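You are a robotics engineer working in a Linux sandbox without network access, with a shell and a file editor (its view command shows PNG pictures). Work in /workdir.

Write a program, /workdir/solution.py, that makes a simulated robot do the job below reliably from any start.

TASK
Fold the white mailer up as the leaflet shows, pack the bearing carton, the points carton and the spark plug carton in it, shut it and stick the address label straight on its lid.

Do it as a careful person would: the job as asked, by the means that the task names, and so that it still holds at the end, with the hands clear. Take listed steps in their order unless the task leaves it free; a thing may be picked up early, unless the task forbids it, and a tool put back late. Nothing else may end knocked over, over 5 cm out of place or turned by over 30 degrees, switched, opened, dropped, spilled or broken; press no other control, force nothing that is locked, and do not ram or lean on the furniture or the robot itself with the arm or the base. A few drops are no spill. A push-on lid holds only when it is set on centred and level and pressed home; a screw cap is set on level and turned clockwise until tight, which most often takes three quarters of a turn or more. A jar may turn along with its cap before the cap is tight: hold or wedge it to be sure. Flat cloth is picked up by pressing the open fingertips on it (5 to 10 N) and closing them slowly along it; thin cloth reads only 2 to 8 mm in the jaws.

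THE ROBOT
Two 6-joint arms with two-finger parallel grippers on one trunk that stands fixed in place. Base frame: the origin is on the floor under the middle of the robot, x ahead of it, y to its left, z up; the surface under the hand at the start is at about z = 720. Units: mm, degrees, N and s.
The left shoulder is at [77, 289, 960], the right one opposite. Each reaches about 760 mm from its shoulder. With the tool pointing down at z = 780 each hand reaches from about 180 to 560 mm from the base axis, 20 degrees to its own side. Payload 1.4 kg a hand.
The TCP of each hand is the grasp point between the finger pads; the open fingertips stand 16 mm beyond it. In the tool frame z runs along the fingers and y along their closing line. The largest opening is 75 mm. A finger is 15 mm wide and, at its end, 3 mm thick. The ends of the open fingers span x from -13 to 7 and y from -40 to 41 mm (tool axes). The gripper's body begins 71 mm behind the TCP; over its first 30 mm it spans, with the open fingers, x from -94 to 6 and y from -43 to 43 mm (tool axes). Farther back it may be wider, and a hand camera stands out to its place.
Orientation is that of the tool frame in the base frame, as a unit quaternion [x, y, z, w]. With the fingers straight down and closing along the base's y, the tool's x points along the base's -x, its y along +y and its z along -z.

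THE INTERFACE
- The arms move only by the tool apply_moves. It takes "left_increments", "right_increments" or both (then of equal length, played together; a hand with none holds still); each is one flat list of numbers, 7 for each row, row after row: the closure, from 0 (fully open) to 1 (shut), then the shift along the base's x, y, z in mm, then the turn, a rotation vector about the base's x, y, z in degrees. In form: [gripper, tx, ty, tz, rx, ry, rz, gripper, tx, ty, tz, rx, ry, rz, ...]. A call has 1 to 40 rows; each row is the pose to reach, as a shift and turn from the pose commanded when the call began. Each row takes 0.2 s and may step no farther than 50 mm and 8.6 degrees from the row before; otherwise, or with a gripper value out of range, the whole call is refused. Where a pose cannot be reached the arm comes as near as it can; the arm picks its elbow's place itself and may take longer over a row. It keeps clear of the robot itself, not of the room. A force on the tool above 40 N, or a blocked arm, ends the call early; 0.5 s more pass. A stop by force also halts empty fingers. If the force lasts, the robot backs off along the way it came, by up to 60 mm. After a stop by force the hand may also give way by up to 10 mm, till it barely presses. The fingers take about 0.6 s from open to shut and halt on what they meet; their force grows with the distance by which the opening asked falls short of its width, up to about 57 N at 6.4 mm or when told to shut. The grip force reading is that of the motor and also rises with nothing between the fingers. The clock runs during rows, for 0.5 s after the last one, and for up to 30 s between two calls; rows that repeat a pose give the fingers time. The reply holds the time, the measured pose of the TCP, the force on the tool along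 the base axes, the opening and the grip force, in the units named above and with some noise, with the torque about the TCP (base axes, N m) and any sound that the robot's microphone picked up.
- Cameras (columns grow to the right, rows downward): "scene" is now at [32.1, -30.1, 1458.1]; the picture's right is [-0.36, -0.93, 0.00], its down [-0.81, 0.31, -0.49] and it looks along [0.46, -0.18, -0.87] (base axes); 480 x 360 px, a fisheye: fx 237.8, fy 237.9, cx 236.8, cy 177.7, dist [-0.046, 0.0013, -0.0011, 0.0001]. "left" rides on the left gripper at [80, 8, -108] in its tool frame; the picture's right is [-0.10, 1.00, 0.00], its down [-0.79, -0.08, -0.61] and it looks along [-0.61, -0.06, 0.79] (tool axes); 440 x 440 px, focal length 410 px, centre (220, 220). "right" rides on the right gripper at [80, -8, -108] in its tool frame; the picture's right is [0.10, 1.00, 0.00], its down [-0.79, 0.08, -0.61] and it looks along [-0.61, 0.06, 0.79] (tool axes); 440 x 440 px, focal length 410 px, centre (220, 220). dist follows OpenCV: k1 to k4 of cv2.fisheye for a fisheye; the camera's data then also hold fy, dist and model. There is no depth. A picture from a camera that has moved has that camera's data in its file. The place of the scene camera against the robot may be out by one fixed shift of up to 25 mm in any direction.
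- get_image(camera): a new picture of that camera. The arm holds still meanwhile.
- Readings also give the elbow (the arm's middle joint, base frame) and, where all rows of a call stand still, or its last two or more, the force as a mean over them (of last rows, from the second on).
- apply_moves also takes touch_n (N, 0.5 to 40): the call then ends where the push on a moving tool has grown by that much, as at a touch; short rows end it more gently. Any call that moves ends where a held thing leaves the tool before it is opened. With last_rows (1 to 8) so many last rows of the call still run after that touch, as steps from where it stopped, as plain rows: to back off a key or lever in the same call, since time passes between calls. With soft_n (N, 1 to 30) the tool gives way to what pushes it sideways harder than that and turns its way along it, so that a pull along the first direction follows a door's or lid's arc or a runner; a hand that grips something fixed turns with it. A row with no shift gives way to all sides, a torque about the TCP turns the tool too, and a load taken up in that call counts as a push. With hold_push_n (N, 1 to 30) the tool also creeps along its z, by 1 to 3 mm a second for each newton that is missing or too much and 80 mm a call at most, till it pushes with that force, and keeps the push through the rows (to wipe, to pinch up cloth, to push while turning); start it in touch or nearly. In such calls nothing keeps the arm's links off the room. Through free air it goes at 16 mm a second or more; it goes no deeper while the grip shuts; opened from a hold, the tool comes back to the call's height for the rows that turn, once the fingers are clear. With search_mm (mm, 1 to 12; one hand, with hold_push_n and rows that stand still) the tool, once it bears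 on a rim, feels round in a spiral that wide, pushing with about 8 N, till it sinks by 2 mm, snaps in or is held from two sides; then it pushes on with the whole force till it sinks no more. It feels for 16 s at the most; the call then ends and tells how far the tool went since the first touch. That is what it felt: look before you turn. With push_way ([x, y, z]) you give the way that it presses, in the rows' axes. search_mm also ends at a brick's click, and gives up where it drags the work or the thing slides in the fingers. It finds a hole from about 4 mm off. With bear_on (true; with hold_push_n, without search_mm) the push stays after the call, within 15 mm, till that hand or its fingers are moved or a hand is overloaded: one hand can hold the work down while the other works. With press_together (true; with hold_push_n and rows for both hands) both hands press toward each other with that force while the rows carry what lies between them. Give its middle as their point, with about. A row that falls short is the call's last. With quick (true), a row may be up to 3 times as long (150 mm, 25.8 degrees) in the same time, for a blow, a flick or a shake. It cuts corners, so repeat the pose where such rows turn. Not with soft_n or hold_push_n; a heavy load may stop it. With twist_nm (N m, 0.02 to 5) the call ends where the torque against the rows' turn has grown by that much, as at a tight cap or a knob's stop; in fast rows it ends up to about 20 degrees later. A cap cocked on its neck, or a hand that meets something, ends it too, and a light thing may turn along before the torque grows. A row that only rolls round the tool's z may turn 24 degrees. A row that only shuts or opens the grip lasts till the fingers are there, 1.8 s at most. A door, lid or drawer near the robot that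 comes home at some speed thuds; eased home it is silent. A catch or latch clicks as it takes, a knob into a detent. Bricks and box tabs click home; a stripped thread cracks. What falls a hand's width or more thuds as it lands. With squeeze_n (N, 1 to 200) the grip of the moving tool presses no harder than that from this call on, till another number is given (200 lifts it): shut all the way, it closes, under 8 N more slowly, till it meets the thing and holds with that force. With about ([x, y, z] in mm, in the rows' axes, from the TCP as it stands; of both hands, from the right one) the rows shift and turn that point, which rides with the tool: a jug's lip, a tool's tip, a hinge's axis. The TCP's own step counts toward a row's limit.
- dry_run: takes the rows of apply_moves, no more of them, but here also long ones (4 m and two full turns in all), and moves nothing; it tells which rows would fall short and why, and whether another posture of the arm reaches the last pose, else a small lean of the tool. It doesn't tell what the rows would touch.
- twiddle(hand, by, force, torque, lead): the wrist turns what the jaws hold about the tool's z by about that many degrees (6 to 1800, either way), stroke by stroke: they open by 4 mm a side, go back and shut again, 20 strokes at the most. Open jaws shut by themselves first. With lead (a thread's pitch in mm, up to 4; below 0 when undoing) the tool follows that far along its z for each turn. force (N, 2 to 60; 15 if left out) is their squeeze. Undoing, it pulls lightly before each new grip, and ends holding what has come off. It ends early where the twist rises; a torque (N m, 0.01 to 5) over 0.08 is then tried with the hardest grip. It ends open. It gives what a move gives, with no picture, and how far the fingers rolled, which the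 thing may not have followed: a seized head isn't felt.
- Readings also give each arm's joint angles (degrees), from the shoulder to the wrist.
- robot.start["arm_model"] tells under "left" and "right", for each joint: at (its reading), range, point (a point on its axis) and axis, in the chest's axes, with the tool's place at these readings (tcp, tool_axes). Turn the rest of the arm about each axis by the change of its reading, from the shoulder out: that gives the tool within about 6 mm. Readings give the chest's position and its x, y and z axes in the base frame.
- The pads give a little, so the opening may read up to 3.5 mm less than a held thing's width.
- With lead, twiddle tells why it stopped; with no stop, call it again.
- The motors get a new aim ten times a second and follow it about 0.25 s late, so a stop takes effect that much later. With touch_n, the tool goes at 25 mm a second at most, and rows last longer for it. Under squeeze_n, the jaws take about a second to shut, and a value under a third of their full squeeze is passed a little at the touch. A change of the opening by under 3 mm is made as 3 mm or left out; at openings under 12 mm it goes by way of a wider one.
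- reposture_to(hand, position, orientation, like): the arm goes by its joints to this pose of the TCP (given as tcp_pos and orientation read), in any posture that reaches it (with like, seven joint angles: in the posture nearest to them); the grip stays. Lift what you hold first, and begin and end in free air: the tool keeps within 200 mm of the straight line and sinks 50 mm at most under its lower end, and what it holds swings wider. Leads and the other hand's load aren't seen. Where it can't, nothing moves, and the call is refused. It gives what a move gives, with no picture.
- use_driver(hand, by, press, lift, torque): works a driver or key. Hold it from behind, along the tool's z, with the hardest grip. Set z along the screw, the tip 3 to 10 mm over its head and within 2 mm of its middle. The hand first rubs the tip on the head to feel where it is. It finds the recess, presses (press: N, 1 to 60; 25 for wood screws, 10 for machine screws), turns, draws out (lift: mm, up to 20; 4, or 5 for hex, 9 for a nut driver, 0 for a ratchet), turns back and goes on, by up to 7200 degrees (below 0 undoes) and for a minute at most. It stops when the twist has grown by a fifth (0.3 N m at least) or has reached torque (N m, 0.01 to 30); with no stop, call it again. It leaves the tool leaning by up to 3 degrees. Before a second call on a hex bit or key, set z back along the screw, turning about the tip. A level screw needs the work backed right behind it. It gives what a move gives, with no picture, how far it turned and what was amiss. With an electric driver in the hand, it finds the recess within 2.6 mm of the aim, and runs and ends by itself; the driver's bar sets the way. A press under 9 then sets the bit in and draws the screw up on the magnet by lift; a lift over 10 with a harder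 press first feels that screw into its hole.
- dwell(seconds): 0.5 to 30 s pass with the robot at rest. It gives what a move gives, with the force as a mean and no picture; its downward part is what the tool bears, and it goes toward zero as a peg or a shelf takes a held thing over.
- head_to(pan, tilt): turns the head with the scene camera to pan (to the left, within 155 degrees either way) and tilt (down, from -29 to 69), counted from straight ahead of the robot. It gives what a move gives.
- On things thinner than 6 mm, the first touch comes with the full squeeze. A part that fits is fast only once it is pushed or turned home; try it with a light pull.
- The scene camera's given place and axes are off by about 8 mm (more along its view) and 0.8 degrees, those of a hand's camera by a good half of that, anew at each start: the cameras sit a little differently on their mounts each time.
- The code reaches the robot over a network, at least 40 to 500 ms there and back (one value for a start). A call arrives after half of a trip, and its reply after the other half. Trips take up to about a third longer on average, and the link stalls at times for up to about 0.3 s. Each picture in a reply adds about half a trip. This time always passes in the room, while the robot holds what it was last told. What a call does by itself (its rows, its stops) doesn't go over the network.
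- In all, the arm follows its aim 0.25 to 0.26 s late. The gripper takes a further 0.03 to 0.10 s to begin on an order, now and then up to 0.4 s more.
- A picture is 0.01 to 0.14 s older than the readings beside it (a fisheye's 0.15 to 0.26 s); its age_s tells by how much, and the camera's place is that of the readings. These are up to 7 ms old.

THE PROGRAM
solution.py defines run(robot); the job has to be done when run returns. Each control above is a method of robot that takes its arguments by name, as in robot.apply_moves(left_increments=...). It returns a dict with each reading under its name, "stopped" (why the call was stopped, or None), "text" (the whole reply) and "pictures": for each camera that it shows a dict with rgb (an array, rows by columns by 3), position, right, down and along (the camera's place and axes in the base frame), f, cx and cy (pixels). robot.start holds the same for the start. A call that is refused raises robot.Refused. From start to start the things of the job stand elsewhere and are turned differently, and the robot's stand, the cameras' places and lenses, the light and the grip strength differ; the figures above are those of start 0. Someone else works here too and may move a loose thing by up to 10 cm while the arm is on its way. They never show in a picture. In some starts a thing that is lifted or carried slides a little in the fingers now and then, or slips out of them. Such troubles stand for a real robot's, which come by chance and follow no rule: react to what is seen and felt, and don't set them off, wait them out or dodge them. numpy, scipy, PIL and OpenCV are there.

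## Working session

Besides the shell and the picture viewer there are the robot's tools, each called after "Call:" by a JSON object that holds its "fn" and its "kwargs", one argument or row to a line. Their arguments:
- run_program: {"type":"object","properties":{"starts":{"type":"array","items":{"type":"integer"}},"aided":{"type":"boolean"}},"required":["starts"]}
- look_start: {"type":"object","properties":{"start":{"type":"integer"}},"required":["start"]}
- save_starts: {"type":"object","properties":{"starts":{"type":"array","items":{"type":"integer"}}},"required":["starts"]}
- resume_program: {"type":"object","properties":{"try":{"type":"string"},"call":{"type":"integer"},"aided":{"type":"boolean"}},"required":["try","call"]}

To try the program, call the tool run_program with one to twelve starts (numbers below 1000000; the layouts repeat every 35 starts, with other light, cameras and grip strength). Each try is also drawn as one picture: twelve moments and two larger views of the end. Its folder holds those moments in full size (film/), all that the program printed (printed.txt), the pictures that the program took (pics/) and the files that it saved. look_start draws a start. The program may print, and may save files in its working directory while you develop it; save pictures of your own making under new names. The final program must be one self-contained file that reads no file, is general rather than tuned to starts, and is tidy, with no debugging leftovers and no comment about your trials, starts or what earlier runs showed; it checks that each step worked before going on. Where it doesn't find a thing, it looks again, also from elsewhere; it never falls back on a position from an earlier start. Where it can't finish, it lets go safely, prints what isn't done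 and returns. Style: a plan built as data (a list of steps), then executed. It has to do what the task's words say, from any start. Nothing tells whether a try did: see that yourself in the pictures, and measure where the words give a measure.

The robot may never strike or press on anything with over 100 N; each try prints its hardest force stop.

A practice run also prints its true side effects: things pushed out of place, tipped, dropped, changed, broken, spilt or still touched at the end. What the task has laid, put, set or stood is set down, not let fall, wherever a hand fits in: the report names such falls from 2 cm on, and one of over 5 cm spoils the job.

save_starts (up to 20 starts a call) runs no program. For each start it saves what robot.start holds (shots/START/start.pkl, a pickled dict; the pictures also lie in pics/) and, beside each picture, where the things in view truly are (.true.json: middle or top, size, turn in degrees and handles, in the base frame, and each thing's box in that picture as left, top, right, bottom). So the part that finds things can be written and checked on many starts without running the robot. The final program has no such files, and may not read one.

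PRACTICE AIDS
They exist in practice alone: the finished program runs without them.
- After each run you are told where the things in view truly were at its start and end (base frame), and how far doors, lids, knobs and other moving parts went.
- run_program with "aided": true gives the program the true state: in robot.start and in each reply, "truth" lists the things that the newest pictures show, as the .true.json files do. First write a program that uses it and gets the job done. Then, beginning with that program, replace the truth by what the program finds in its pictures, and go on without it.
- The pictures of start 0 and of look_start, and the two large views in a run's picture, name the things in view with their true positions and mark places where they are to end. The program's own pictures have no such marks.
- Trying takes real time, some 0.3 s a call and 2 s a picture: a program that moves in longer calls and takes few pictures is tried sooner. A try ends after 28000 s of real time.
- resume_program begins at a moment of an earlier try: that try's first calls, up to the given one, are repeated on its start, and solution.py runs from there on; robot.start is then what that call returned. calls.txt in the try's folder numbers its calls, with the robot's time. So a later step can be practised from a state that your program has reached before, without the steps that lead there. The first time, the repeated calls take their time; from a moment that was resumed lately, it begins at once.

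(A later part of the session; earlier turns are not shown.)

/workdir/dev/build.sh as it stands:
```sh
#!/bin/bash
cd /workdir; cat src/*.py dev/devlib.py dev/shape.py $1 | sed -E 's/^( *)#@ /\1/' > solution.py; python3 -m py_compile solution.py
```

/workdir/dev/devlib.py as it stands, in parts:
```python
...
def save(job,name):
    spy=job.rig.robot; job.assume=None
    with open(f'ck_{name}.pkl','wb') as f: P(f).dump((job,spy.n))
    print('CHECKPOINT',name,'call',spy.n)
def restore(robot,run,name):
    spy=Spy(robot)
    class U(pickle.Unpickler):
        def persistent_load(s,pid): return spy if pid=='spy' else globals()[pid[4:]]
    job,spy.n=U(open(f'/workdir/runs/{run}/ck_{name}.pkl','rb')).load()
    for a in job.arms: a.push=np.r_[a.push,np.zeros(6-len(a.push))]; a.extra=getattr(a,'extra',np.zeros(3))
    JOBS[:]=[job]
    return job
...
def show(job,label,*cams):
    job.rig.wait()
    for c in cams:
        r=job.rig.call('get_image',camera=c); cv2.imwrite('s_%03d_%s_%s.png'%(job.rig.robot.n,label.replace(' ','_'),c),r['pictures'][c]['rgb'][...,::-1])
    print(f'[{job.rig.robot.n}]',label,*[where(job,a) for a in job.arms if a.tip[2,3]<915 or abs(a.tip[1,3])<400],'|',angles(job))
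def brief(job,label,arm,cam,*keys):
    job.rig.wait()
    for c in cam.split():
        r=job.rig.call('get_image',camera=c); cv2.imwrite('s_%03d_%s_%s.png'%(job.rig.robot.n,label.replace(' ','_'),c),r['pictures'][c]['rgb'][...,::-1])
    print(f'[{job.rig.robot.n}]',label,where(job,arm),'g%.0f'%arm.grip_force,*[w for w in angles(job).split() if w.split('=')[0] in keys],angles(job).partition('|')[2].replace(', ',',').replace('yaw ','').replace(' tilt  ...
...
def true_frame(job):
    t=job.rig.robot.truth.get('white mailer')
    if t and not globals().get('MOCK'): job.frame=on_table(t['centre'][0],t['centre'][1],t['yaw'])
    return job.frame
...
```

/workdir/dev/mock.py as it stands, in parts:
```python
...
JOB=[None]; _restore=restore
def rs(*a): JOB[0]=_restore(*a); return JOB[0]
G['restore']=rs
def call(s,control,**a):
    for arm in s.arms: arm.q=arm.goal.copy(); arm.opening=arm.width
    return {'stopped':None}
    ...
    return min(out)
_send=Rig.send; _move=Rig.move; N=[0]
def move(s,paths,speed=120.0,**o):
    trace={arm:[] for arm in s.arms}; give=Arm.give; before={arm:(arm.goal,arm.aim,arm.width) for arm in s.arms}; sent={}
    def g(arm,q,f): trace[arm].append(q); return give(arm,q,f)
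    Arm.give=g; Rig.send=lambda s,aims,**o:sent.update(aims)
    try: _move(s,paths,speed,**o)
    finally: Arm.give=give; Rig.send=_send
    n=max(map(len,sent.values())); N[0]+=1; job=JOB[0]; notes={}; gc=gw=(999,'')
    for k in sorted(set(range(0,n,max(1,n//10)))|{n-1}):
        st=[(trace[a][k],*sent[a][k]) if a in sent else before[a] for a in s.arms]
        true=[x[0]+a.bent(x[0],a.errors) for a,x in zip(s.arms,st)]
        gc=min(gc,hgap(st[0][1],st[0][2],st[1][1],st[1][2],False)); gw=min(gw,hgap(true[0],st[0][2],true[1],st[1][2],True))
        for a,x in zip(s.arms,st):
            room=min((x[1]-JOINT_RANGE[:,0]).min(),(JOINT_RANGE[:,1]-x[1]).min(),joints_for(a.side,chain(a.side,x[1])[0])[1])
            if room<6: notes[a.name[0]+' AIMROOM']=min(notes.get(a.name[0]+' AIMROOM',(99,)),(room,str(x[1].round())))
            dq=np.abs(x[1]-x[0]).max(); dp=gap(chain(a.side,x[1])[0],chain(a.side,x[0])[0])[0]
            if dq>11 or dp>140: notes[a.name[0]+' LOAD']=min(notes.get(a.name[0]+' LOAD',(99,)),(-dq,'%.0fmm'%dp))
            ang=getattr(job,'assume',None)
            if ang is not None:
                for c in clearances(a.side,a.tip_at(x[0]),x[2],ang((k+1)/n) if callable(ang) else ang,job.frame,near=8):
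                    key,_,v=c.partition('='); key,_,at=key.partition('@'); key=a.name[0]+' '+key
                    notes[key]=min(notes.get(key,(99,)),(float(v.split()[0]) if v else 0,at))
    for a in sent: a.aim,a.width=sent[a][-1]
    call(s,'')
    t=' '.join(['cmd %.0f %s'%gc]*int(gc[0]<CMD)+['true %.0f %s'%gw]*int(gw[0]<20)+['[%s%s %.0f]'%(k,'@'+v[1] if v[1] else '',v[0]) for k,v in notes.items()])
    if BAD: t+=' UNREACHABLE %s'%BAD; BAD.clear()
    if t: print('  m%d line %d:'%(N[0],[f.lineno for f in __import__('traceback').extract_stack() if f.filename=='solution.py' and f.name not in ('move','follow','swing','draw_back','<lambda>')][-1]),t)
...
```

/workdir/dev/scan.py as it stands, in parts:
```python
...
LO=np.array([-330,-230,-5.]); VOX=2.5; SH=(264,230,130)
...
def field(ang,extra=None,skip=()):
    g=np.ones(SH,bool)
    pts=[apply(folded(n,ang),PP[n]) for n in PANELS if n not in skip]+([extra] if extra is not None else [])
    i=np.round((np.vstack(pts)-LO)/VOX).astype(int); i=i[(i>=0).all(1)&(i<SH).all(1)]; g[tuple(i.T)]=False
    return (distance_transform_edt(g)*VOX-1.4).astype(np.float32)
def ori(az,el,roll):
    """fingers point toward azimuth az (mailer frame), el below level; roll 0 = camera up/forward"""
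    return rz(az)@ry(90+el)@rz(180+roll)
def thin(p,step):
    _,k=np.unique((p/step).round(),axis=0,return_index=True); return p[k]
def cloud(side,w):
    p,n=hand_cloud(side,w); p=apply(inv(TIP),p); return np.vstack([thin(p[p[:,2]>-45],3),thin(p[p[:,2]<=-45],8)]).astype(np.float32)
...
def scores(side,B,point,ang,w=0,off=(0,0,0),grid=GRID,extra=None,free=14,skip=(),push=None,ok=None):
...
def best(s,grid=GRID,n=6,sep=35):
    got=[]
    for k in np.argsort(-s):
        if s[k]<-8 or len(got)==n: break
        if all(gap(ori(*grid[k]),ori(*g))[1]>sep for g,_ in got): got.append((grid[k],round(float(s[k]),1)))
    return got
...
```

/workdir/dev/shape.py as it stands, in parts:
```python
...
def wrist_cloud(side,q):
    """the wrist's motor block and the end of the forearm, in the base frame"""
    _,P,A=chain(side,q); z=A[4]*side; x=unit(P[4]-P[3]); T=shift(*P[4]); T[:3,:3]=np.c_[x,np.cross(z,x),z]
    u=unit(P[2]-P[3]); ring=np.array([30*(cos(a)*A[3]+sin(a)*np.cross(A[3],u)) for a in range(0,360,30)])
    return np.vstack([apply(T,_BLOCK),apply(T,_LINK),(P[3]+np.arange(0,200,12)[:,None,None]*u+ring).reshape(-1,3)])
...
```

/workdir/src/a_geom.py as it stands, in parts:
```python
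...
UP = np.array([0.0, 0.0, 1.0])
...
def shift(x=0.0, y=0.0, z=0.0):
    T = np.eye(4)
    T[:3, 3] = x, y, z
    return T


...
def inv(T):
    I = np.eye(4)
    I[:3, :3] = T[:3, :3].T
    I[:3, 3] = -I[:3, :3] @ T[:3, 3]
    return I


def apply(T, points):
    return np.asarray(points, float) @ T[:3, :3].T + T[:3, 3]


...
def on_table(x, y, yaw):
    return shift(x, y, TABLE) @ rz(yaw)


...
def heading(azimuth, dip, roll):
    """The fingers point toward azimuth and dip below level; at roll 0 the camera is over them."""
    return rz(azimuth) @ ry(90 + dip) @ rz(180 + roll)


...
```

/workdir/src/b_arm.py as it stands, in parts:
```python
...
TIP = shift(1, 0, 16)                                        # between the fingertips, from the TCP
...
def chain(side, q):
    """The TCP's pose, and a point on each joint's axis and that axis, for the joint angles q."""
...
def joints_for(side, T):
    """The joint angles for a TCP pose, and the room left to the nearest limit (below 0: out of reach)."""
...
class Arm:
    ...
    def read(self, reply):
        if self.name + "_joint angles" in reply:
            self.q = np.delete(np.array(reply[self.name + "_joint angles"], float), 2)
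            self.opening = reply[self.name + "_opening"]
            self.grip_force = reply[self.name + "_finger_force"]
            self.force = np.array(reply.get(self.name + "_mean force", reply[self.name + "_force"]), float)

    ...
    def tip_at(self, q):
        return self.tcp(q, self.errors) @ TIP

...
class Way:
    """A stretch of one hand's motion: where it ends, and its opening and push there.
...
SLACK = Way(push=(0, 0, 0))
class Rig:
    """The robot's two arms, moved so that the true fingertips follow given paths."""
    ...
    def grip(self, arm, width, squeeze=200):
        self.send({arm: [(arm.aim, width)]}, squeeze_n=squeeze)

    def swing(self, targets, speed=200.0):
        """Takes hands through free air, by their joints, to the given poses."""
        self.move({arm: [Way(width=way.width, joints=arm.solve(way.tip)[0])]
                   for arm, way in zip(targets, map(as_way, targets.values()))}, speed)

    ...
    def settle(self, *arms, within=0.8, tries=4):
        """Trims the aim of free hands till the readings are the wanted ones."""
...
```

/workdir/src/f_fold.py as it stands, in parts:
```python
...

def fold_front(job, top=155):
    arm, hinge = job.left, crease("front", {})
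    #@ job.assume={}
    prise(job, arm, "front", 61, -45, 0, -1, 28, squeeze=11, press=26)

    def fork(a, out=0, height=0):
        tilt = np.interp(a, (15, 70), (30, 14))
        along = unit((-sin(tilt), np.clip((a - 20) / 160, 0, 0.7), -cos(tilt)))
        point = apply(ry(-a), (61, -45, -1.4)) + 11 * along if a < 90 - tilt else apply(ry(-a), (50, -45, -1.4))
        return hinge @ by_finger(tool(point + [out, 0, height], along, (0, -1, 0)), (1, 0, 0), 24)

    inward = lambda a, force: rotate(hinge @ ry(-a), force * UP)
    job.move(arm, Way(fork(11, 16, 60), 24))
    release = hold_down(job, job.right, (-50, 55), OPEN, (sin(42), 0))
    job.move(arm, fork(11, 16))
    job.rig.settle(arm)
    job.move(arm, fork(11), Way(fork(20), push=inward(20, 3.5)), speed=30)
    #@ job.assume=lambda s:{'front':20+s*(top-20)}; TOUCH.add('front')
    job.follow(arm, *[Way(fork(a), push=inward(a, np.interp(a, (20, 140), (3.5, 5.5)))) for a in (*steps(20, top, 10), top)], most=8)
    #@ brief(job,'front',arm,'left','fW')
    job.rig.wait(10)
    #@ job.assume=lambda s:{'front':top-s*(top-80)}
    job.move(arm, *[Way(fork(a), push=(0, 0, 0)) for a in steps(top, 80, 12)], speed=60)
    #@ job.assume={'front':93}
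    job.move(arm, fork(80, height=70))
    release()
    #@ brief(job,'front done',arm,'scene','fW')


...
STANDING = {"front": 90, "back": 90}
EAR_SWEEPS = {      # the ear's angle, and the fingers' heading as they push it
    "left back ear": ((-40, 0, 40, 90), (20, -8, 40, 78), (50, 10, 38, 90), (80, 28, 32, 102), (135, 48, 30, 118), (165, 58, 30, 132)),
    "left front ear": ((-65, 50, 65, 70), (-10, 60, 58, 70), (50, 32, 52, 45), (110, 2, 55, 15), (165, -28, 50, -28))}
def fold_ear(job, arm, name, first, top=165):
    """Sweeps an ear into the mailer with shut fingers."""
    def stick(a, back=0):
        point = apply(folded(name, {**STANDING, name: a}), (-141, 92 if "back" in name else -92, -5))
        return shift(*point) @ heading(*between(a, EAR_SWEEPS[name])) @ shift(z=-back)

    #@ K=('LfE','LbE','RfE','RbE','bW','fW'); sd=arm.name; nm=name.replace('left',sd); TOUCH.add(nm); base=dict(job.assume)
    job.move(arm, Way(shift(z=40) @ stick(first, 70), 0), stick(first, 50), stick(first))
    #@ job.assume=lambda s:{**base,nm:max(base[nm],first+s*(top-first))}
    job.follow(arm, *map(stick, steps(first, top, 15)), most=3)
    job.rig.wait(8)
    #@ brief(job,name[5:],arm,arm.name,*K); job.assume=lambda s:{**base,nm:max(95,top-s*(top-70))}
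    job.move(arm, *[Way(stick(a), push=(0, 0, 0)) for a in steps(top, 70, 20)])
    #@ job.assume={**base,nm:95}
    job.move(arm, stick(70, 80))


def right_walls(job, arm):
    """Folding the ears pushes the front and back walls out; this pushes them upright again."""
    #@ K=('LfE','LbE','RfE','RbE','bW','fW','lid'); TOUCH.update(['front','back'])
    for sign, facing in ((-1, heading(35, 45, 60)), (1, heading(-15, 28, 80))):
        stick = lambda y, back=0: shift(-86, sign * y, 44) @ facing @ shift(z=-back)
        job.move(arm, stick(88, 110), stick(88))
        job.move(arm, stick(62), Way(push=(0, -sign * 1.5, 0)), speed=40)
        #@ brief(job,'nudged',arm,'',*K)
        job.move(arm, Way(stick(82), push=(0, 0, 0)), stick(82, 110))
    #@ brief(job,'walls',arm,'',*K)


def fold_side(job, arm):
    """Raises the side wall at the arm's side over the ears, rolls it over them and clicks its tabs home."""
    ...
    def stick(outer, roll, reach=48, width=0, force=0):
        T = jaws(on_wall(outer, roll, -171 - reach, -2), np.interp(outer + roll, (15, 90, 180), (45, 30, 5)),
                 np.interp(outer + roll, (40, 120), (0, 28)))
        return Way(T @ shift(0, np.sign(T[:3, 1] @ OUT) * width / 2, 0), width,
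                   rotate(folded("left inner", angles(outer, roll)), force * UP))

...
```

View /workdir/v/p1.png

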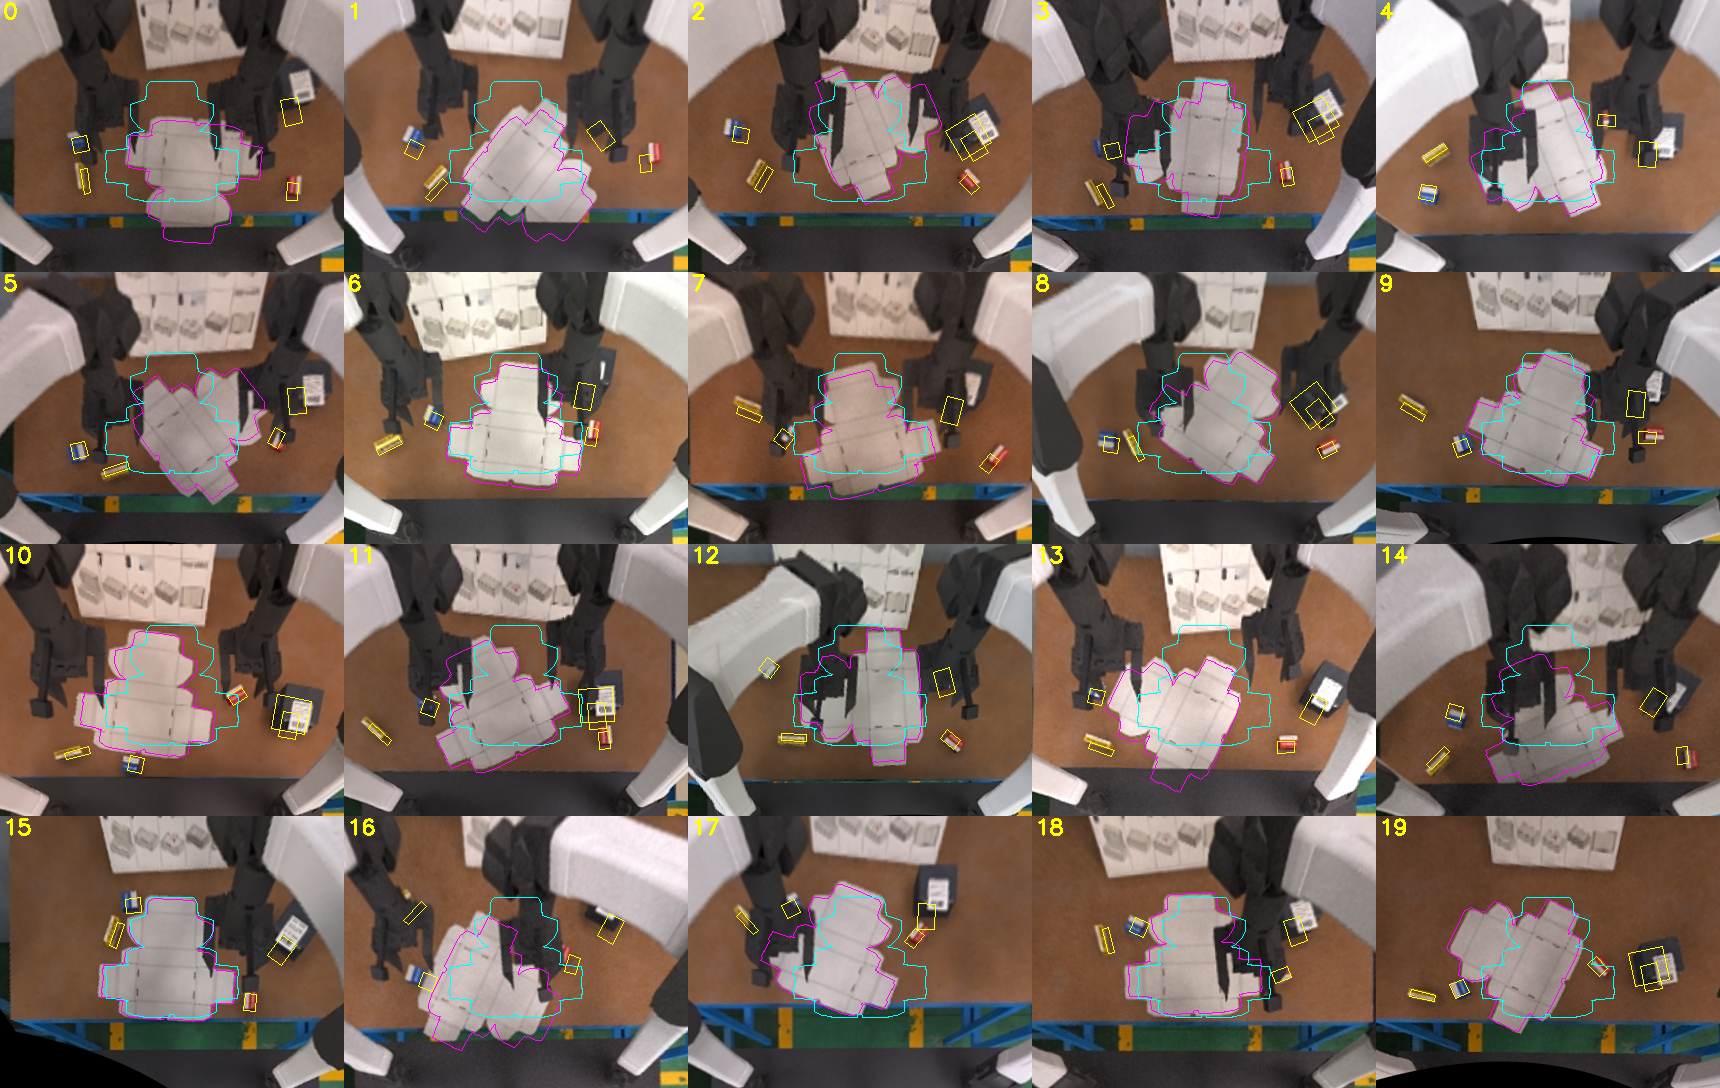

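View /workdir/v/p2.png

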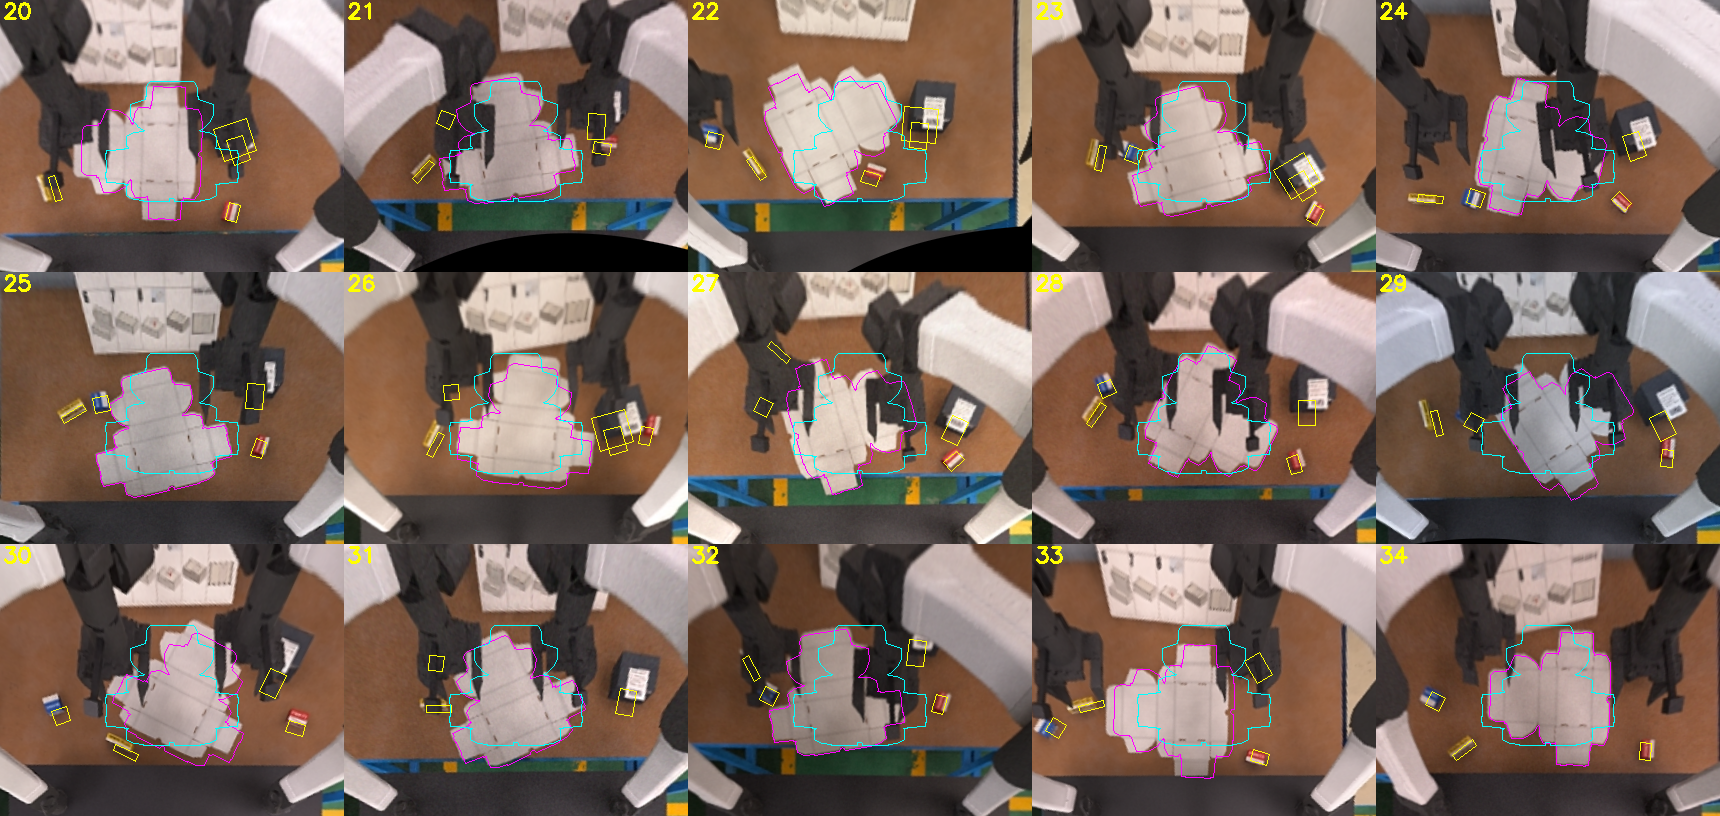

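```bash
cd /workdir && cat > /tmp/s2.py <<'EOF'
exec(open('/workdir/dev/scan.py').read())
base={'front':87,'back':87,'lid':-2,'left inner':19,'right inner':19,'left front ear':95,'left back ear':95}
G=[(az,el,r) for el in range(10,91,10) for az in (range(-60,101,10) if el<90 else [0]) for r in range(-180,180,15)]
for Bs in ([on_table(432,0,-90)],[on_table(432,-110,-90)],[on_table(432,0,-90),on_table(432,-110,-90),on_table(432,110,-90)]):
  print('B',[b[1,3] for b in Bs])
  for name,pts,skip in (('back',[(-90,82,38),(-90,70,38)],()),('wing',[(-128,85,135),(-128,70,135)],()),('front',[(-85,-85,45),(-85,-70,45)],())):
    s=np.min([scores(1,B,p,base,grid=G,skip=skip) for B in Bs for p in pts],0); print(name,best(s,G,5,25))
EOF
time python3 /tmp/s2.py
```

```text
B [np.float64(0.0)]
back [((-10, 40, 45), 4.1), ((-10, 40, 15), 1.7), ((-10, 50, 75), 0.6), ((0, 10, 90), 0.1), ((100, 20, -105), -0.2)]
wing [((90, 10, -150), 1.7), ((90, 10, -120), 1.7), ((90, 10, -90), 1.7), ((90, 10, 135), 1.7), ((90, 10, -180), 1.7)]
front [((90, 40, -90), 14.4), ((90, 30, -135), 13.1), ((100, 30, 165), 11.9), ((100, 30, -165), 11.9), ((80, 50, -60), 11.6)]
B [np.float64(-110.0)]
back [((-10, 40, 15), 1.7), ((-10, 40, 45), 1.2), ((0, 10, 90), 0.1), ((100, 20, -105), -0.2), ((40, 20, 90), -0.9)]
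wing [((70, 10, -135), 1.7), ((80, 10, -105), 1.7), ((80, 10, -75), 1.7), ((10, 10, 60), 1.7), ((90, 20, 90), 1.7)]
front [((90, 40, -90), 14.4), ((70, 30, -150), 14.2), ((90, 30, 150), 14.2), ((80, 30, -180), 11.9), ((100, 30, -135), 11.9)]
B [np.float64(0.0), np.float64(-110.0), np.float64(110.0)]
back [((-10, 40, 15), 1.7), ((0, 40, 60), 0.6), ((100, 20, -105), -0.2), ((40, 20, 90), -0.9), ((30, 20, -120), -1.0)]
wing [((100, 20, 105), 1.7), ((90, 20, -75), 1.7), ((80, 20, -105), 1.7), ((100, 10, -135), 1.5), ((0, 30, -180), 1.5)]
front [((100, 50, -75), 9.5), ((100, 60, -45), 9.1), ((100, 50, -105), 9.1), ((100, 40, -135), 7.5), ((90, 50, -180), 7.1)]
real	1m6.335s
user	0m58.964s
sys	0m6.731s
```

```bash
cd /workdir && python3 - <<'EOF'
s=open('src/f_fold.py').read()
s=s.replace('''((-1, heading(35, 45, 60)), (1, heading(-15, 28, 80)))''','''((-1, heading(20, 50, 45)), (1, heading(-3, 40, 52)))''')
s=s.replace("shift(-86, sign * y, 44)","shift(-88, sign * y, 40)").replace("stick(88, 110), stick(88))","stick(82, 90), stick(82))").replace("Way(stick(82), push=(0, 0, 0)), stick(82, 110))","Way(stick(80), push=(0, 0, 0)), stick(80, 90))")
s=s.replace("Way(shift(z=40) @ stick(first, 70), 0), stick(first, 50), stick(first))","Way(stick(first, 60), 0), stick(first))")
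s=s.replace("((-40, 0, 40, 90), (20, -8, 40, 78)","((-40, 5, 42, 75), (20, -5, 40, 75)")
open('src/f_fold.py','w').write(s)
s=open('dev/mock.py').read()
s=s.replace("        true=[x[0]","        TR.append([(inv(job.frame)@a.tip_at(x[0]),x[2]) for a,x in zip(s.arms,st)]+[N[0]])\n        true=[x[0]")
s=s.replace("_send=Rig.send;","TR=[]; _send=Rig.send;")
s+="import pickle; pickle.dump(TR,open('/tmp/trace.pkl','wb'))\n"
s=s.replace("JOB[0]=_restore(*a); return JOB[0]","\n    JOB[0]=_restore(*a)\n    if os.environ.get('B'): JOB[0].frame=on_table(*map(float,os.environ['B'].split(',')))\n    return JOB[0]")
open('dev/mock.py','w').write(s)
EOF
cat > dev/x.py <<'EOF'
def run(robot):
    job=restore(robot,'048_start18','FB')
    rig,L,R=job.rig,job.left,job.right
    job.assume={**STANDING,'lid':-3,'right inner':19,'left inner':19,'left front ear':-42,'right front ear':-42,'left back ear':-14,'right back ear':-14}
    job.swing(L,Way(shift(-220, 60, 140) @ heading(10, 45, 70), 0))
    fold_ear(job,L,'left back ear',-38); fold_ear(job,L,'left front ear',-65); save(job,'ears')
    right_walls(job,L); save(job,'walls')
    fold_side(job,L);  save(job,'left'); show(job,'end','scene')
EOF
dev/build.sh dev/x.py && for b in 425,-110,-90 425,120,-90 425,0,-90; do echo $b; B=$b python3 dev/mock.py 35 | grep -v '^--'; done
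```

```text
425,-110,-90
  m2 line 988: [l left back ear:f1@29 5]
  m3 line 990: [l left back ear:f1@22 -0] [l left back ear:f2@21 -1]
  m4 line 993: [l left wing:plate@73 5]
  m6 line 988: [l ROOM 5] [l left front ear:f2@23 1]
  m7 line 990: [l left front ear:f2@20 -0] [l ROOM -2] [l AIMROOM@[ 30.  59.  85.  39.  51. 118.] 0] [l left wing:wrist@139 -0] UNREACHABLE {'left': (-2, [29.0, 58.0, 85.0, 39.0, 51.0, 117.0])}
  m8 line 993: [l AIMROOM@[ 29.  56.  88.  35.  53. 115.] 3] [l left wing:wrist@157 -1] [l ROOM -1] [l left inner:plate@73 7] UNREACHABLE {'left': (1, [28.0, 55.0, 92.0, 28.0, 54.0, 114.0])}
  m14 line 1004: [l left wing:f2@45 0] [l lid:f2@19 5]
  m15 line 1006: [l left wing:f2@43 5]
  m18 line 1040: [l left inner:f2@29 -1]
  m20 line 1044: [l left outer:f1@34 3] [l left top:f1@34 3]
  m21 line 1046: [l left outer:f1@30 3] [l left top:f1@41 3]
  m22 line 1048: [l left outer:f1@34 4] [l left top:f2@39 4]
  m23 line 1052: [l left back ear:f1@21 -1] [l left top:f2@41 -1]
425,120,-90
  m1 line 1208: [l AIMROOM@[-22.  63.  48.  84.  48.   2.] 4] [l ROOM 9]
  m2 line 988: [l AIMROOM@[-15.  80.  32.  84.  45.  -4.] 4] [l left back ear:f1@29 4]
  m3 line 990: [l left back ear:f1@26 2] [l left wing:plate@73 6]
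  m4 line 993: [l left wing:plate@73 5]
  m6 line 988: [l left front ear:f2@23 1]
  m7 line 990: [l left front ear:f1@22 -1]
  m13 line 1003: [l AIMROOM@[-13.  82.  27.  93.  44.  12.] -5] [l ROOM 4] UNREACHABLE {'left': (0, [-12.0, 81.0, 31.0, 88.0, 45.0, 13.0])}
  m14 line 1004: [l left wing:f2@44 0] [l lid:f2@19 5]
  m15 line 1006: [l left wing:f2@43 5] [l AIMROOM@[-15.  87.  12. 103.  46.   9.] -15] [l ROOM -1] UNREACHABLE {'left': (-14, [-14.0, 88.0, 13.0, 102.0, 45.0, 10.0])}
  m16 line 1035: [l AIMROOM@[-16.  80.  27.  95.  47.   4.] -7] [l ROOM 1] UNREACHABLE {'left': (1, [-20.0, 69.0, 49.0, 87.0, 50.0, -17.0])}
  m18 line 1040: [l left inner:f2@28 -1]
  m20 line 1044: [l left outer:f1@21 3] [l left top:f1@34 3]
  m21 line 1046: [l left outer:f1@30 3] [l left top:f1@41 3]
  m22 line 1048: [l left outer:f1@34 4] [l left top:f2@39 4]
  m23 line 1052: [l left back ear:f1@21 -1] [l left top:f2@41 -1]
425,0,-90
  m2 line 988: [l left back ear:f1@29 4]
  m3 line 990: [l left back ear:f1@26 2]
  m4 line 993: [l left wing:plate@73 5]
  m6 line 988: [l left front ear:f2@23 1]
  m7 line 990: [l left front ear:f2@20 -0]
  m14 line 1004: [l left wing:f2@44 0] [l lid:f2@19 5]
  m18 line 1040: [l left inner:f2@29 -1]
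  m20 line 1044: [l left outer:f1@21 3] [l left top:f1@34 3]
  m21 line 1046: [l left outer:f1@30 3] [l left top:f1@41 3]
  m22 line 1048: [l left outer:f1@34 4] [l left top:f2@39 4]
  m23 line 1052: [l left back ear:f1@21 -1] [l left top:f1@41 -1]
```

```bash
cd /workdir && cat > dev/holdscan.py <<'EOF'
"""offline: poses for the holding (right) hand that clear the mailer and the left hand's sweep in /tmp/trace.pkl"""
exec(open('/workdir/dev/scan.py').read())
import pickle
def sweep(B,first=0,last=999):
    TR=[t for t in pickle.load(open('/tmp/trace.pkl','rb')) if first<=t[2]<=last]; pts=[]; body=[]
    for (T,w),_,n in TR:
        p=cloud(1,w); q=joints_for(1,B@T@inv(TIP))[0]; wc=apply(inv(B),wrist_cloud(1,q)[::2]); pts+=[apply(T,p),wc]; body+=[apply(T,p[p[:,2]<-70]),wc]
    return cKDTree(thin(np.vstack(pts),5)),cKDTree(thin(np.vstack(body),6))
def rate(B,F,trees,T,w,force=19,cache={}):
    if w not in cache: cache[w]=thin(cloud(-1,w),6)
    p=cache[w]; q,room=joints_for(-1,B@T@inv(TIP))
    if room<6: return None
    P,A=chain(-1,q)[1:]; h=apply(T,p); hb=apply(B,h)
    if (P[4][0]<205 and P[4][2]<975) or ((hb[:,0]<165)&(hb[:,2]>800)&(hb[:,2]<920)).any(): return None
    wc=apply(inv(B),wrist_cloud(-1,q)[::4]); al=np.vstack([h[p[:,2]<-22],wc]); i=np.clip(np.round((al-LO)/VOX).astype(int),0,np.array(SH)-1)
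    box=np.minimum(F[tuple(i.T)],al[:,2]).min()
    if box<4: return None
    load=np.abs((A*np.cross(apply(B,T[:3,3])-P,-force*UP)).sum(1)[3:]).max()/1000/10*57.3
    hand=trees[0].query(np.vstack([h,wc]),distance_upper_bound=60)[0].min(); body=trees[1].query(np.vstack([h[p[:,2]<-70],wc]),distance_upper_bound=80)[0].min()
    return round(box),round(min(hand,60)),round(min(body,80)),round(load,1),round(room)
EOF
cat > /tmp/s3.py <<'EOF'
exec(open('/workdir/dev/holdscan.py').read())
B=on_table(425,0,-90); trees=sweep(B)
base={'front':88,'back':88,'lid':3,'right inner':19,'right front ear':-42,'right back ear':-14}
F=np.minimum(field(base),field({**base,'right outer':90,'right top':90,'right inner':90,'right front ear':90,'right back ear':90}))
out=[]
for x in (10,30,50):
  for y in (-12,0,12):
    for az in range(90,200,15):
      for dip in (50,58,66,74):
        for roll in range(-180,180,30):
            T=shift(x,y,4)@ori(az,dip,roll); r=rate(B,F,trees,T,0)
            if r and r[1]>10: out.append((x,y,az,dip,roll,r))
for x in (10,30,50):
    o=[a for a in out if a[0]==x]; o.sort(key=lambda a:-min(a[5][0]*2,a[5][1],a[5][2]-15,(13-a[5][3])*8))
    print(*o[:8],sep='\n')
EOF
time python3 /tmp/s3.py
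```

```text
(10, 0, 120, 50, -150, (6, 19, 19, np.float64(14.9), 55))
(10, 12, 120, 50, -150, (6, 16, 16, np.float64(14.9), 58))


real	0m6.002s
user	0m5.669s
sys	0m0.459s
```

```bash
cd /workdir && cat > /tmp/s3.py <<'EOF'
exec(open('/workdir/dev/holdscan.py').read())
B=on_table(425,0,-90); ph={'bear':(1,5),'fear':(6,9),'nudge':(10,15),'side':(16,24)}; trees={k:sweep(B,*v) for k,v in ph.items()}
base={'front':88,'back':88,'lid':0,'right inner':19,'right front ear':-42,'right back ear':-14}
F=np.minimum(field(base),field({**base,'right outer':90,'right top':90,'right inner':90,'right front ear':90,'right back ear':90}))
out=[]
for x in (10,30,50):
  for y in (-12,0,12):
    for az in range(75,200,15):
      for dip in (50,56,62,70):
        for roll in range(-180,180,15):
            T=shift(x,y,4)@ori(az,dip,roll); r=rate(B,F,trees['side'],T,0)
            if r: out.append((x,y,az,dip,roll,r[0],float(r[3]),r[4],{k:rate(B,F,t,T,0)[1:3] for k,t in trees.items()}))
print(len(out))
for x in (10,30,50):
    o=[a for a in out if a[0]==x]; o.sort(key=lambda a:-min(a[5]*3,np.mean([v[0] for v in a[8].values()]),(17-a[6])*8))
    print(*o[:8],sep='\n')
EOF
time python3 /tmp/s3.py
```

```text
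86
(10, 0, 120, 56, -150, 11, 12.3, 62, {'bear': (43, 43), 'fear': (43, 43), 'nudge': (60, 80), 'side': (6, 6)})
(10, -12, 120, 62, -150, 12, 9.6, 66, {'bear': (38, 38), 'fear': (32, 32), 'nudge': (60, 80), 'side': (1, 1)})
(10, 12, 105, 50, -165, 11, 13.6, 61, {'bear': (32, 32), 'fear': (21, 21), 'nudge': (60, 80), 'side': (1, 1)})
(10, 12, 105, 56, -165, 9, 11.3, 67, {'bear': (29, 29), 'fear': (15, 15), 'nudge': (60, 80), 'side': (1, 1)})
(10, 0, 105, 56, -165, 12, 11.2, 64, {'bear': (29, 29), 'fear': (13, 13), 'nudge': (60, 80), 'side': (2, 2)})
(10, 0, 105, 62, -165, 9, 8.7, 72, {'bear': (26, 26), 'fear': (11, 11), 'nudge': (60, 80), 'side': (1, 1)})
(10, -12, 120, 62, -165, 8, 9.0, 68, {'bear': (28, 28), 'fear': (20, 20), 'nudge': (60, 80), 'side': (1, 2)})
(10, -12, 105, 62, -165, 11, 8.7, 69, {'bear': (27, 27), 'fear': (7, 9), 'nudge': (60, 80), 'side': (1, 1)})
(30, 12, 90, 50, -180, 12, 10.9, 62, {'bear': (35, 35), 'fear': (10, 10), 'nudge': (60, 80), 'side': (1, 3)})
(30, 0, 90, 56, -180, 13, 8.8, 66, {'bear': (35, 35), 'fear': (7, 7), 'nudge': (60, 80), 'side': (1, 1)})
(30, -12, 90, 62, -180, 11, 6.7, 70, {'bear': (35, 35), 'fear': (4, 4), 'nudge': (60, 80), 'side': (2, 2)})
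(30, 0, 90, 62, -180, 14, 6.8, 70, {'bear': (35, 35), 'fear': (4, 4), 'nudge': (60, 80), 'side': (1, 2)})
(30, 12, 90, 56, -180, 14, 9.0, 67, {'bear': (35, 35), 'fear': (3, 5), 'nudge': (60, 80), 'side': (2, 2)})
(30, -12, 105, 62, -165, 8, 8.8, 65, {'bear': (47, 47), 'fear': (28, 28), 'nudge': (60, 80), 'side': (2, 2)})
(30, 0, 105, 62, -165, 8, 8.8, 68, {'bear': (46, 46), 'fear': (31, 31), 'nudge': (60, 80), 'side': (3, 3)})
(30, -12, 75, 62, 165, 11, 4.9, 64, {'bear': (23, 23), 'fear': (1, 2), 'nudge': (60, 66), 'side': (0, 1)})
(50, 0, 75, 62, 165, 9, 4.7, 65, {'bear': (42, 42), 'fear': (5, 6), 'nudge': (60, 80), 'side': (1, 2)})
(50, -12, 75, 62, 165, 11, 4.8, 65, {'bear': (43, 43), 'fear': (3, 3), 'nudge': (60, 80), 'side': (1, 1)})
(50, 12, 75, 56, 165, 9, 6.3, 60, {'bear': (40, 40), 'fear': (4, 4), 'nudge': (60, 80), 'side': (1, 1)})
(50, 0, 75, 56, 165, 9, 6.3, 60, {'bear': (40, 40), 'fear': (2, 2), 'nudge': (60, 80), 'side': (1, 2)})
(50, 12, 75, 50, 165, 9, 7.7, 55, {'bear': (38, 38), 'fear': (2, 2), 'nudge': (60, 75), 'side': (1, 1)})
(50, -12, 90, 70, -180, 6, 4.0, 69, {'bear': (55, 55), 'fear': (32, 34), 'nudge': (60, 80), 'side': (2, 2)})
(50, 12, 120, 70, 135, 6, 5.7, 72, {'bear': (20, 20), 'fear': (23, 24), 'nudge': (60, 78), 'side': (0, 1)})
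(50, 12, 135, 70, 135, 6, 6.7, 65, {'bear': (29, 29), 'fear': (32, 33), 'nudge': (60, 80), 'side': (2, 2)})
real	0m10.463s
user	0m9.996s
sys	0m0.492s
```

```bash
cd /workdir && cat > /tmp/s4.py <<'EOF'
exec(open('/workdir/dev/holdscan.py').read())
B=on_table(425,0,-90)
base={'front':88,'back':88,'lid':0,'right inner':19,'right front ear':-42,'right back ear':-14}
F=field(base)
C=[(52,2,90,55,180),(40,-6,110,60,-160),(25,-5,120,58,-150),(40,0,120,56,-150),(40,0,135,54,-135)]
for m in range(16,25):
    t=sweep(B,m,m); print(m,[(rate(B,F,t,shift(x,y,4)@ori(a,d,r),0)) for x,y,a,d,r in C])
EOF
python3 /tmp/s4.py | sed 's/np.float64//g'
```

```text
16 [(12, 60, 80, (9.5), 62), (14, 60, 80, (10.1), 61), (14, 60, 80, (11.4), 60), (11, 60, 80, (12.2), 57), None]
17 [(12, 60, 80, (9.5), 62), (14, 60, 80, (10.1), 61), (14, 60, 80, (11.4), 60), (11, 60, 80, (12.2), 57), None]
18 [(12, 35, 35, (9.5), 62), (14, 60, 63, (10.1), 61), (14, 60, 68, (11.4), 60), (11, 60, 80, (12.2), 57), None]
19 [(12, 15, 15, (9.5), 62), (14, 38, 38, (10.1), 61), (14, 35, 40, (11.4), 60), (11, 51, 56, (12.2), 57), None]
20 [(12, 4, 4, (9.5), 62), (14, 13, 13, (10.1), 61), (14, 16, 16, (11.4), 60), (11, 32, 32, (12.2), 57), None]
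21 [(12, 6, 6, (9.5), 62), (14, 16, 16, (10.1), 61), (14, 18, 18, (11.4), 60), (11, 36, 36, (12.2), 57), None]
22 [(12, 9, 9, (9.5), 62), (14, 21, 21, (10.1), 61), (14, 24, 24, (11.4), 60), (11, 44, 44, (12.2), 57), None]
23 [(12, 9, 9, (9.5), 62), (14, 21, 21, (10.1), 61), (14, 24, 24, (11.4), 60), (11, 44, 44, (12.2), 57), None]
24 [(12, 9, 9, (9.5), 62), (14, 21, 21, (10.1), 61), (14, 24, 24, (11.4), 60), (11, 44, 44, (12.2), 57), None]
```

```bash
cd /workdir && python3 - <<'EOF'
s=open('src/f_fold.py').read()
s=s.replace('''def fold_front(job''','''def holding(x, height=0.0):
    """Shut fingers on the floor of a mailer whose front and back walls stand."""
    return shift(x, 0, 3 + height) @ heading(60, 57, 150)


def hold_floor(job, arm, x):
    job.move(arm, Way(holding(x, 10), 0, (0, 0, 0)))
    job.rig.settle(arm)
    job.move(arm, holding(x), Way(push=(1, 1, -17)), speed=40)


def fold_front(job''')
open('src/f_fold.py','w').write(s)
EOF
cat > dev/x.py <<'EOF'
def run(robot):
    job=restore(robot,'048_start18','FB')
    rig,L,R=job.rig,job.left,job.right
    job.assume={**STANDING,'lid':0,'right inner':19,'left inner':19,'left front ear':-42,'right front ear':-42,'left back ear':-14,'right back ear':-14}
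    job.swing(R,Way(holding(0,10)@shift(z=-130),0)); hold_floor(job,R,0); brief(job,'hold',R,'','fW'); true_frame(job)
    B=inv(job.frame)@on_table(420,10,-90); job.move(R,Way(B@holding(0),push=(-2,-4,-17)),speed=30); job.move(R,SLACK,B@holding(0,10)); brief(job,'dragged',R,'scene','fW'); true_frame(job)
    hold_floor(job,R,-10); brief(job,'hold',R,'','fW'); true_frame(job)
    job.swing(L,Way(shift(-220, 60, 140) @ heading(10, 45, 70), 0))
    fold_ear(job,L,'left back ear',-38); fold_ear(job,L,'left front ear',-65); true_frame(job); save(job,'ears')
    job.assume={**STANDING,'lid':0,'right inner':19,'left inner':19,'left front ear':95,'left back ear':95}
    job.move(R,SLACK,holding(-10,10)); hold_floor(job,R,-40)
    right_walls(job,L); true_frame(job); save(job,'walls')
    fold_side(job,L);  save(job,'left'); show(job,'end','scene')
EOF
dev/build.sh dev/x.py && python3 dev/mock.py 35 | grep -v '^--'
```

```text
  m4 line 1220: [r LOAD@184mm -20] [r front:plate@81 -1]
  m5 line 1220: [r LOAD@165mm -18] [r front:plate@81 -1]
  m9 line 999: [l left back ear:f1@29 4]
  m10 line 1001: [l left back ear:f1@26 2] [l left wing:plate@73 4]
  m11 line 1004: [l left wing:plate@73 2]
  m13 line 999: [l left front ear:f2@23 1]
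  m14 line 1001: [l left front ear:f2@20 -0]
  m24 line 1015: [l left wing:f2@44 1] [l lid:f2@19 5]
  m25 line 1017: [l left wing:f2@43 6]
  m28 line 1051: [l left inner:f2@29 -1]
  m30 line 1055: [l left outer:f1@21 3] [l left top:f1@34 3]
  m31 line 1057: [l left outer:f1@30 3] [l left top:f1@41 3]
  m32 line 1059: [l left outer:f1@34 4] [l left top:f2@39 4]
  m33 line 1063: [l left back ear:f1@21 -1] [l left top:f2@41 -1]
```

```bash
cd /workdir && python3 - <<'EOF'
s=open('src/f_fold.py').read()
s=s.replace('''def holding(x''','''def shove(job, arm, place):
    """Slides the mailer to a new place by its standing front wall."""
    jaws = lambda height=0: shift(-35, -62, 34 + height) @ heading(0, 65, 0)
    job.swing(arm, Way(jaws(80), 40))
    job.move(arm, jaws())
    job.rig.settle(arm)
    job.rig.grip(arm, 0, 20)
    job.frame = place
    job.move(arm, jaws(), speed=50)
    job.rig.settle(arm)
    job.rig.grip(arm, 40)
    job.move(arm, jaws(80))


def holding(x''')
open('src/f_fold.py','w').write(s)
EOF
cat > dev/x.py <<'EOF'
def run(robot):
    job=restore(robot,'048_start18','FB')
    rig,L,R=job.rig,job.left,job.right
    job.assume={**STANDING,'lid':0,'right inner':19,'left inner':19,'left front ear':-42,'right front ear':-42,'left back ear':-14,'right back ear':-14}
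    shove(job,R,on_table(422,15,-90)); brief(job,'shoved',R,'scene','fW'); true_frame(job)
    job.swing(R,Way(holding(-10,10)@shift(z=-130),0))
    hold_floor(job,R,-10); brief(job,'hold',R,'','fW'); true_frame(job)
    job.swing(L,Way(shift(-220, 60, 140) @ heading(10, 45, 70), 0))
    fold_ear(job,L,'left back ear',-38); fold_ear(job,L,'left front ear',-65); true_frame(job); save(job,'ears')
    job.assume={**STANDING,'lid':0,'right inner':19,'left inner':19,'left front ear':95,'left back ear':95}
    job.move(R,SLACK,holding(-10,10)); hold_floor(job,R,-40)
    right_walls(job,L); true_frame(job); save(job,'walls')
    fold_side(job,L);  save(job,'left'); show(job,'end','scene')
EOF
dev/build.sh dev/x.py && python3 dev/mock.py 35 | grep -v '^--' | head -8
```

```text
  m1 line 866: [r AIMROOM@[ 32.  28. 111.  26.  69. 128.] -10] [r ROOM -3]
  m2 line 867: [r AIMROOM@[ 32.  40. 115.  10.  70. 128.] -10] [r ROOM -3] [r right front ear:f2@57 -1] UNREACHABLE {'right': (-9, [32.0, 39.0, 114.0, 11.0, 70.0, 127.0])}
  m3 line 871: [r AIMROOM@[ 31.  37. 117.   9.  70. 127.] -9] [r front:f2@13 -1] [r right front ear:f2@53 -1] [r right wing:wrist@164 5] [r ROOM -3] [r front:f1@16 -1] UNREACHABLE {'right': (-9, [31.0, 35.0, 122.0, 7.0, 70.0, 127.0])}
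  m4 line 874: [r AIMROOM@[ 30.  30. 121.  12.  69. 126.] -8] [r ROOM -3] UNREACHABLE {'right': (-9, [30.0, 22.0, 118.0, 24.0, 70.0, 127.0])}
  m5 line 1234: [r AIMROOM@[ 31.  20. 119.  22.  72. 122.] -4] [r ROOM 1]
  m9 line 1013: [l left back ear:f1@29 4]
  m10 line 1015: [l left back ear:f1@26 2] [l left wing:plate@73 2]
  m11 line 1018: [l left wing:plate@73 2]
```

```bash
cd /workdir && sed -i 's/shift(-35, -62, 34 + height) @ heading(0, 65, 0)/shift(-35, -62, 36 + height) @ heading(0, 75, 180)/' src/f_fold.py && dev/build.sh dev/x.py && python3 dev/mock.py 35 | grep -v '^--' | head -6
```

```text
  m3 line 871: [r front:f1@22 -1] [r front:f2@14 -1]
  m9 line 1013: [l left back ear:f1@29 4]
  m10 line 1015: [l left back ear:f1@26 2] [l left wing:plate@73 2]
  m11 line 1018: [l left wing:plate@73 2]
  m13 line 1013: [l left front ear:f2@23 1]
  m14 line 1015: [l left front ear:f2@20 -0]
```

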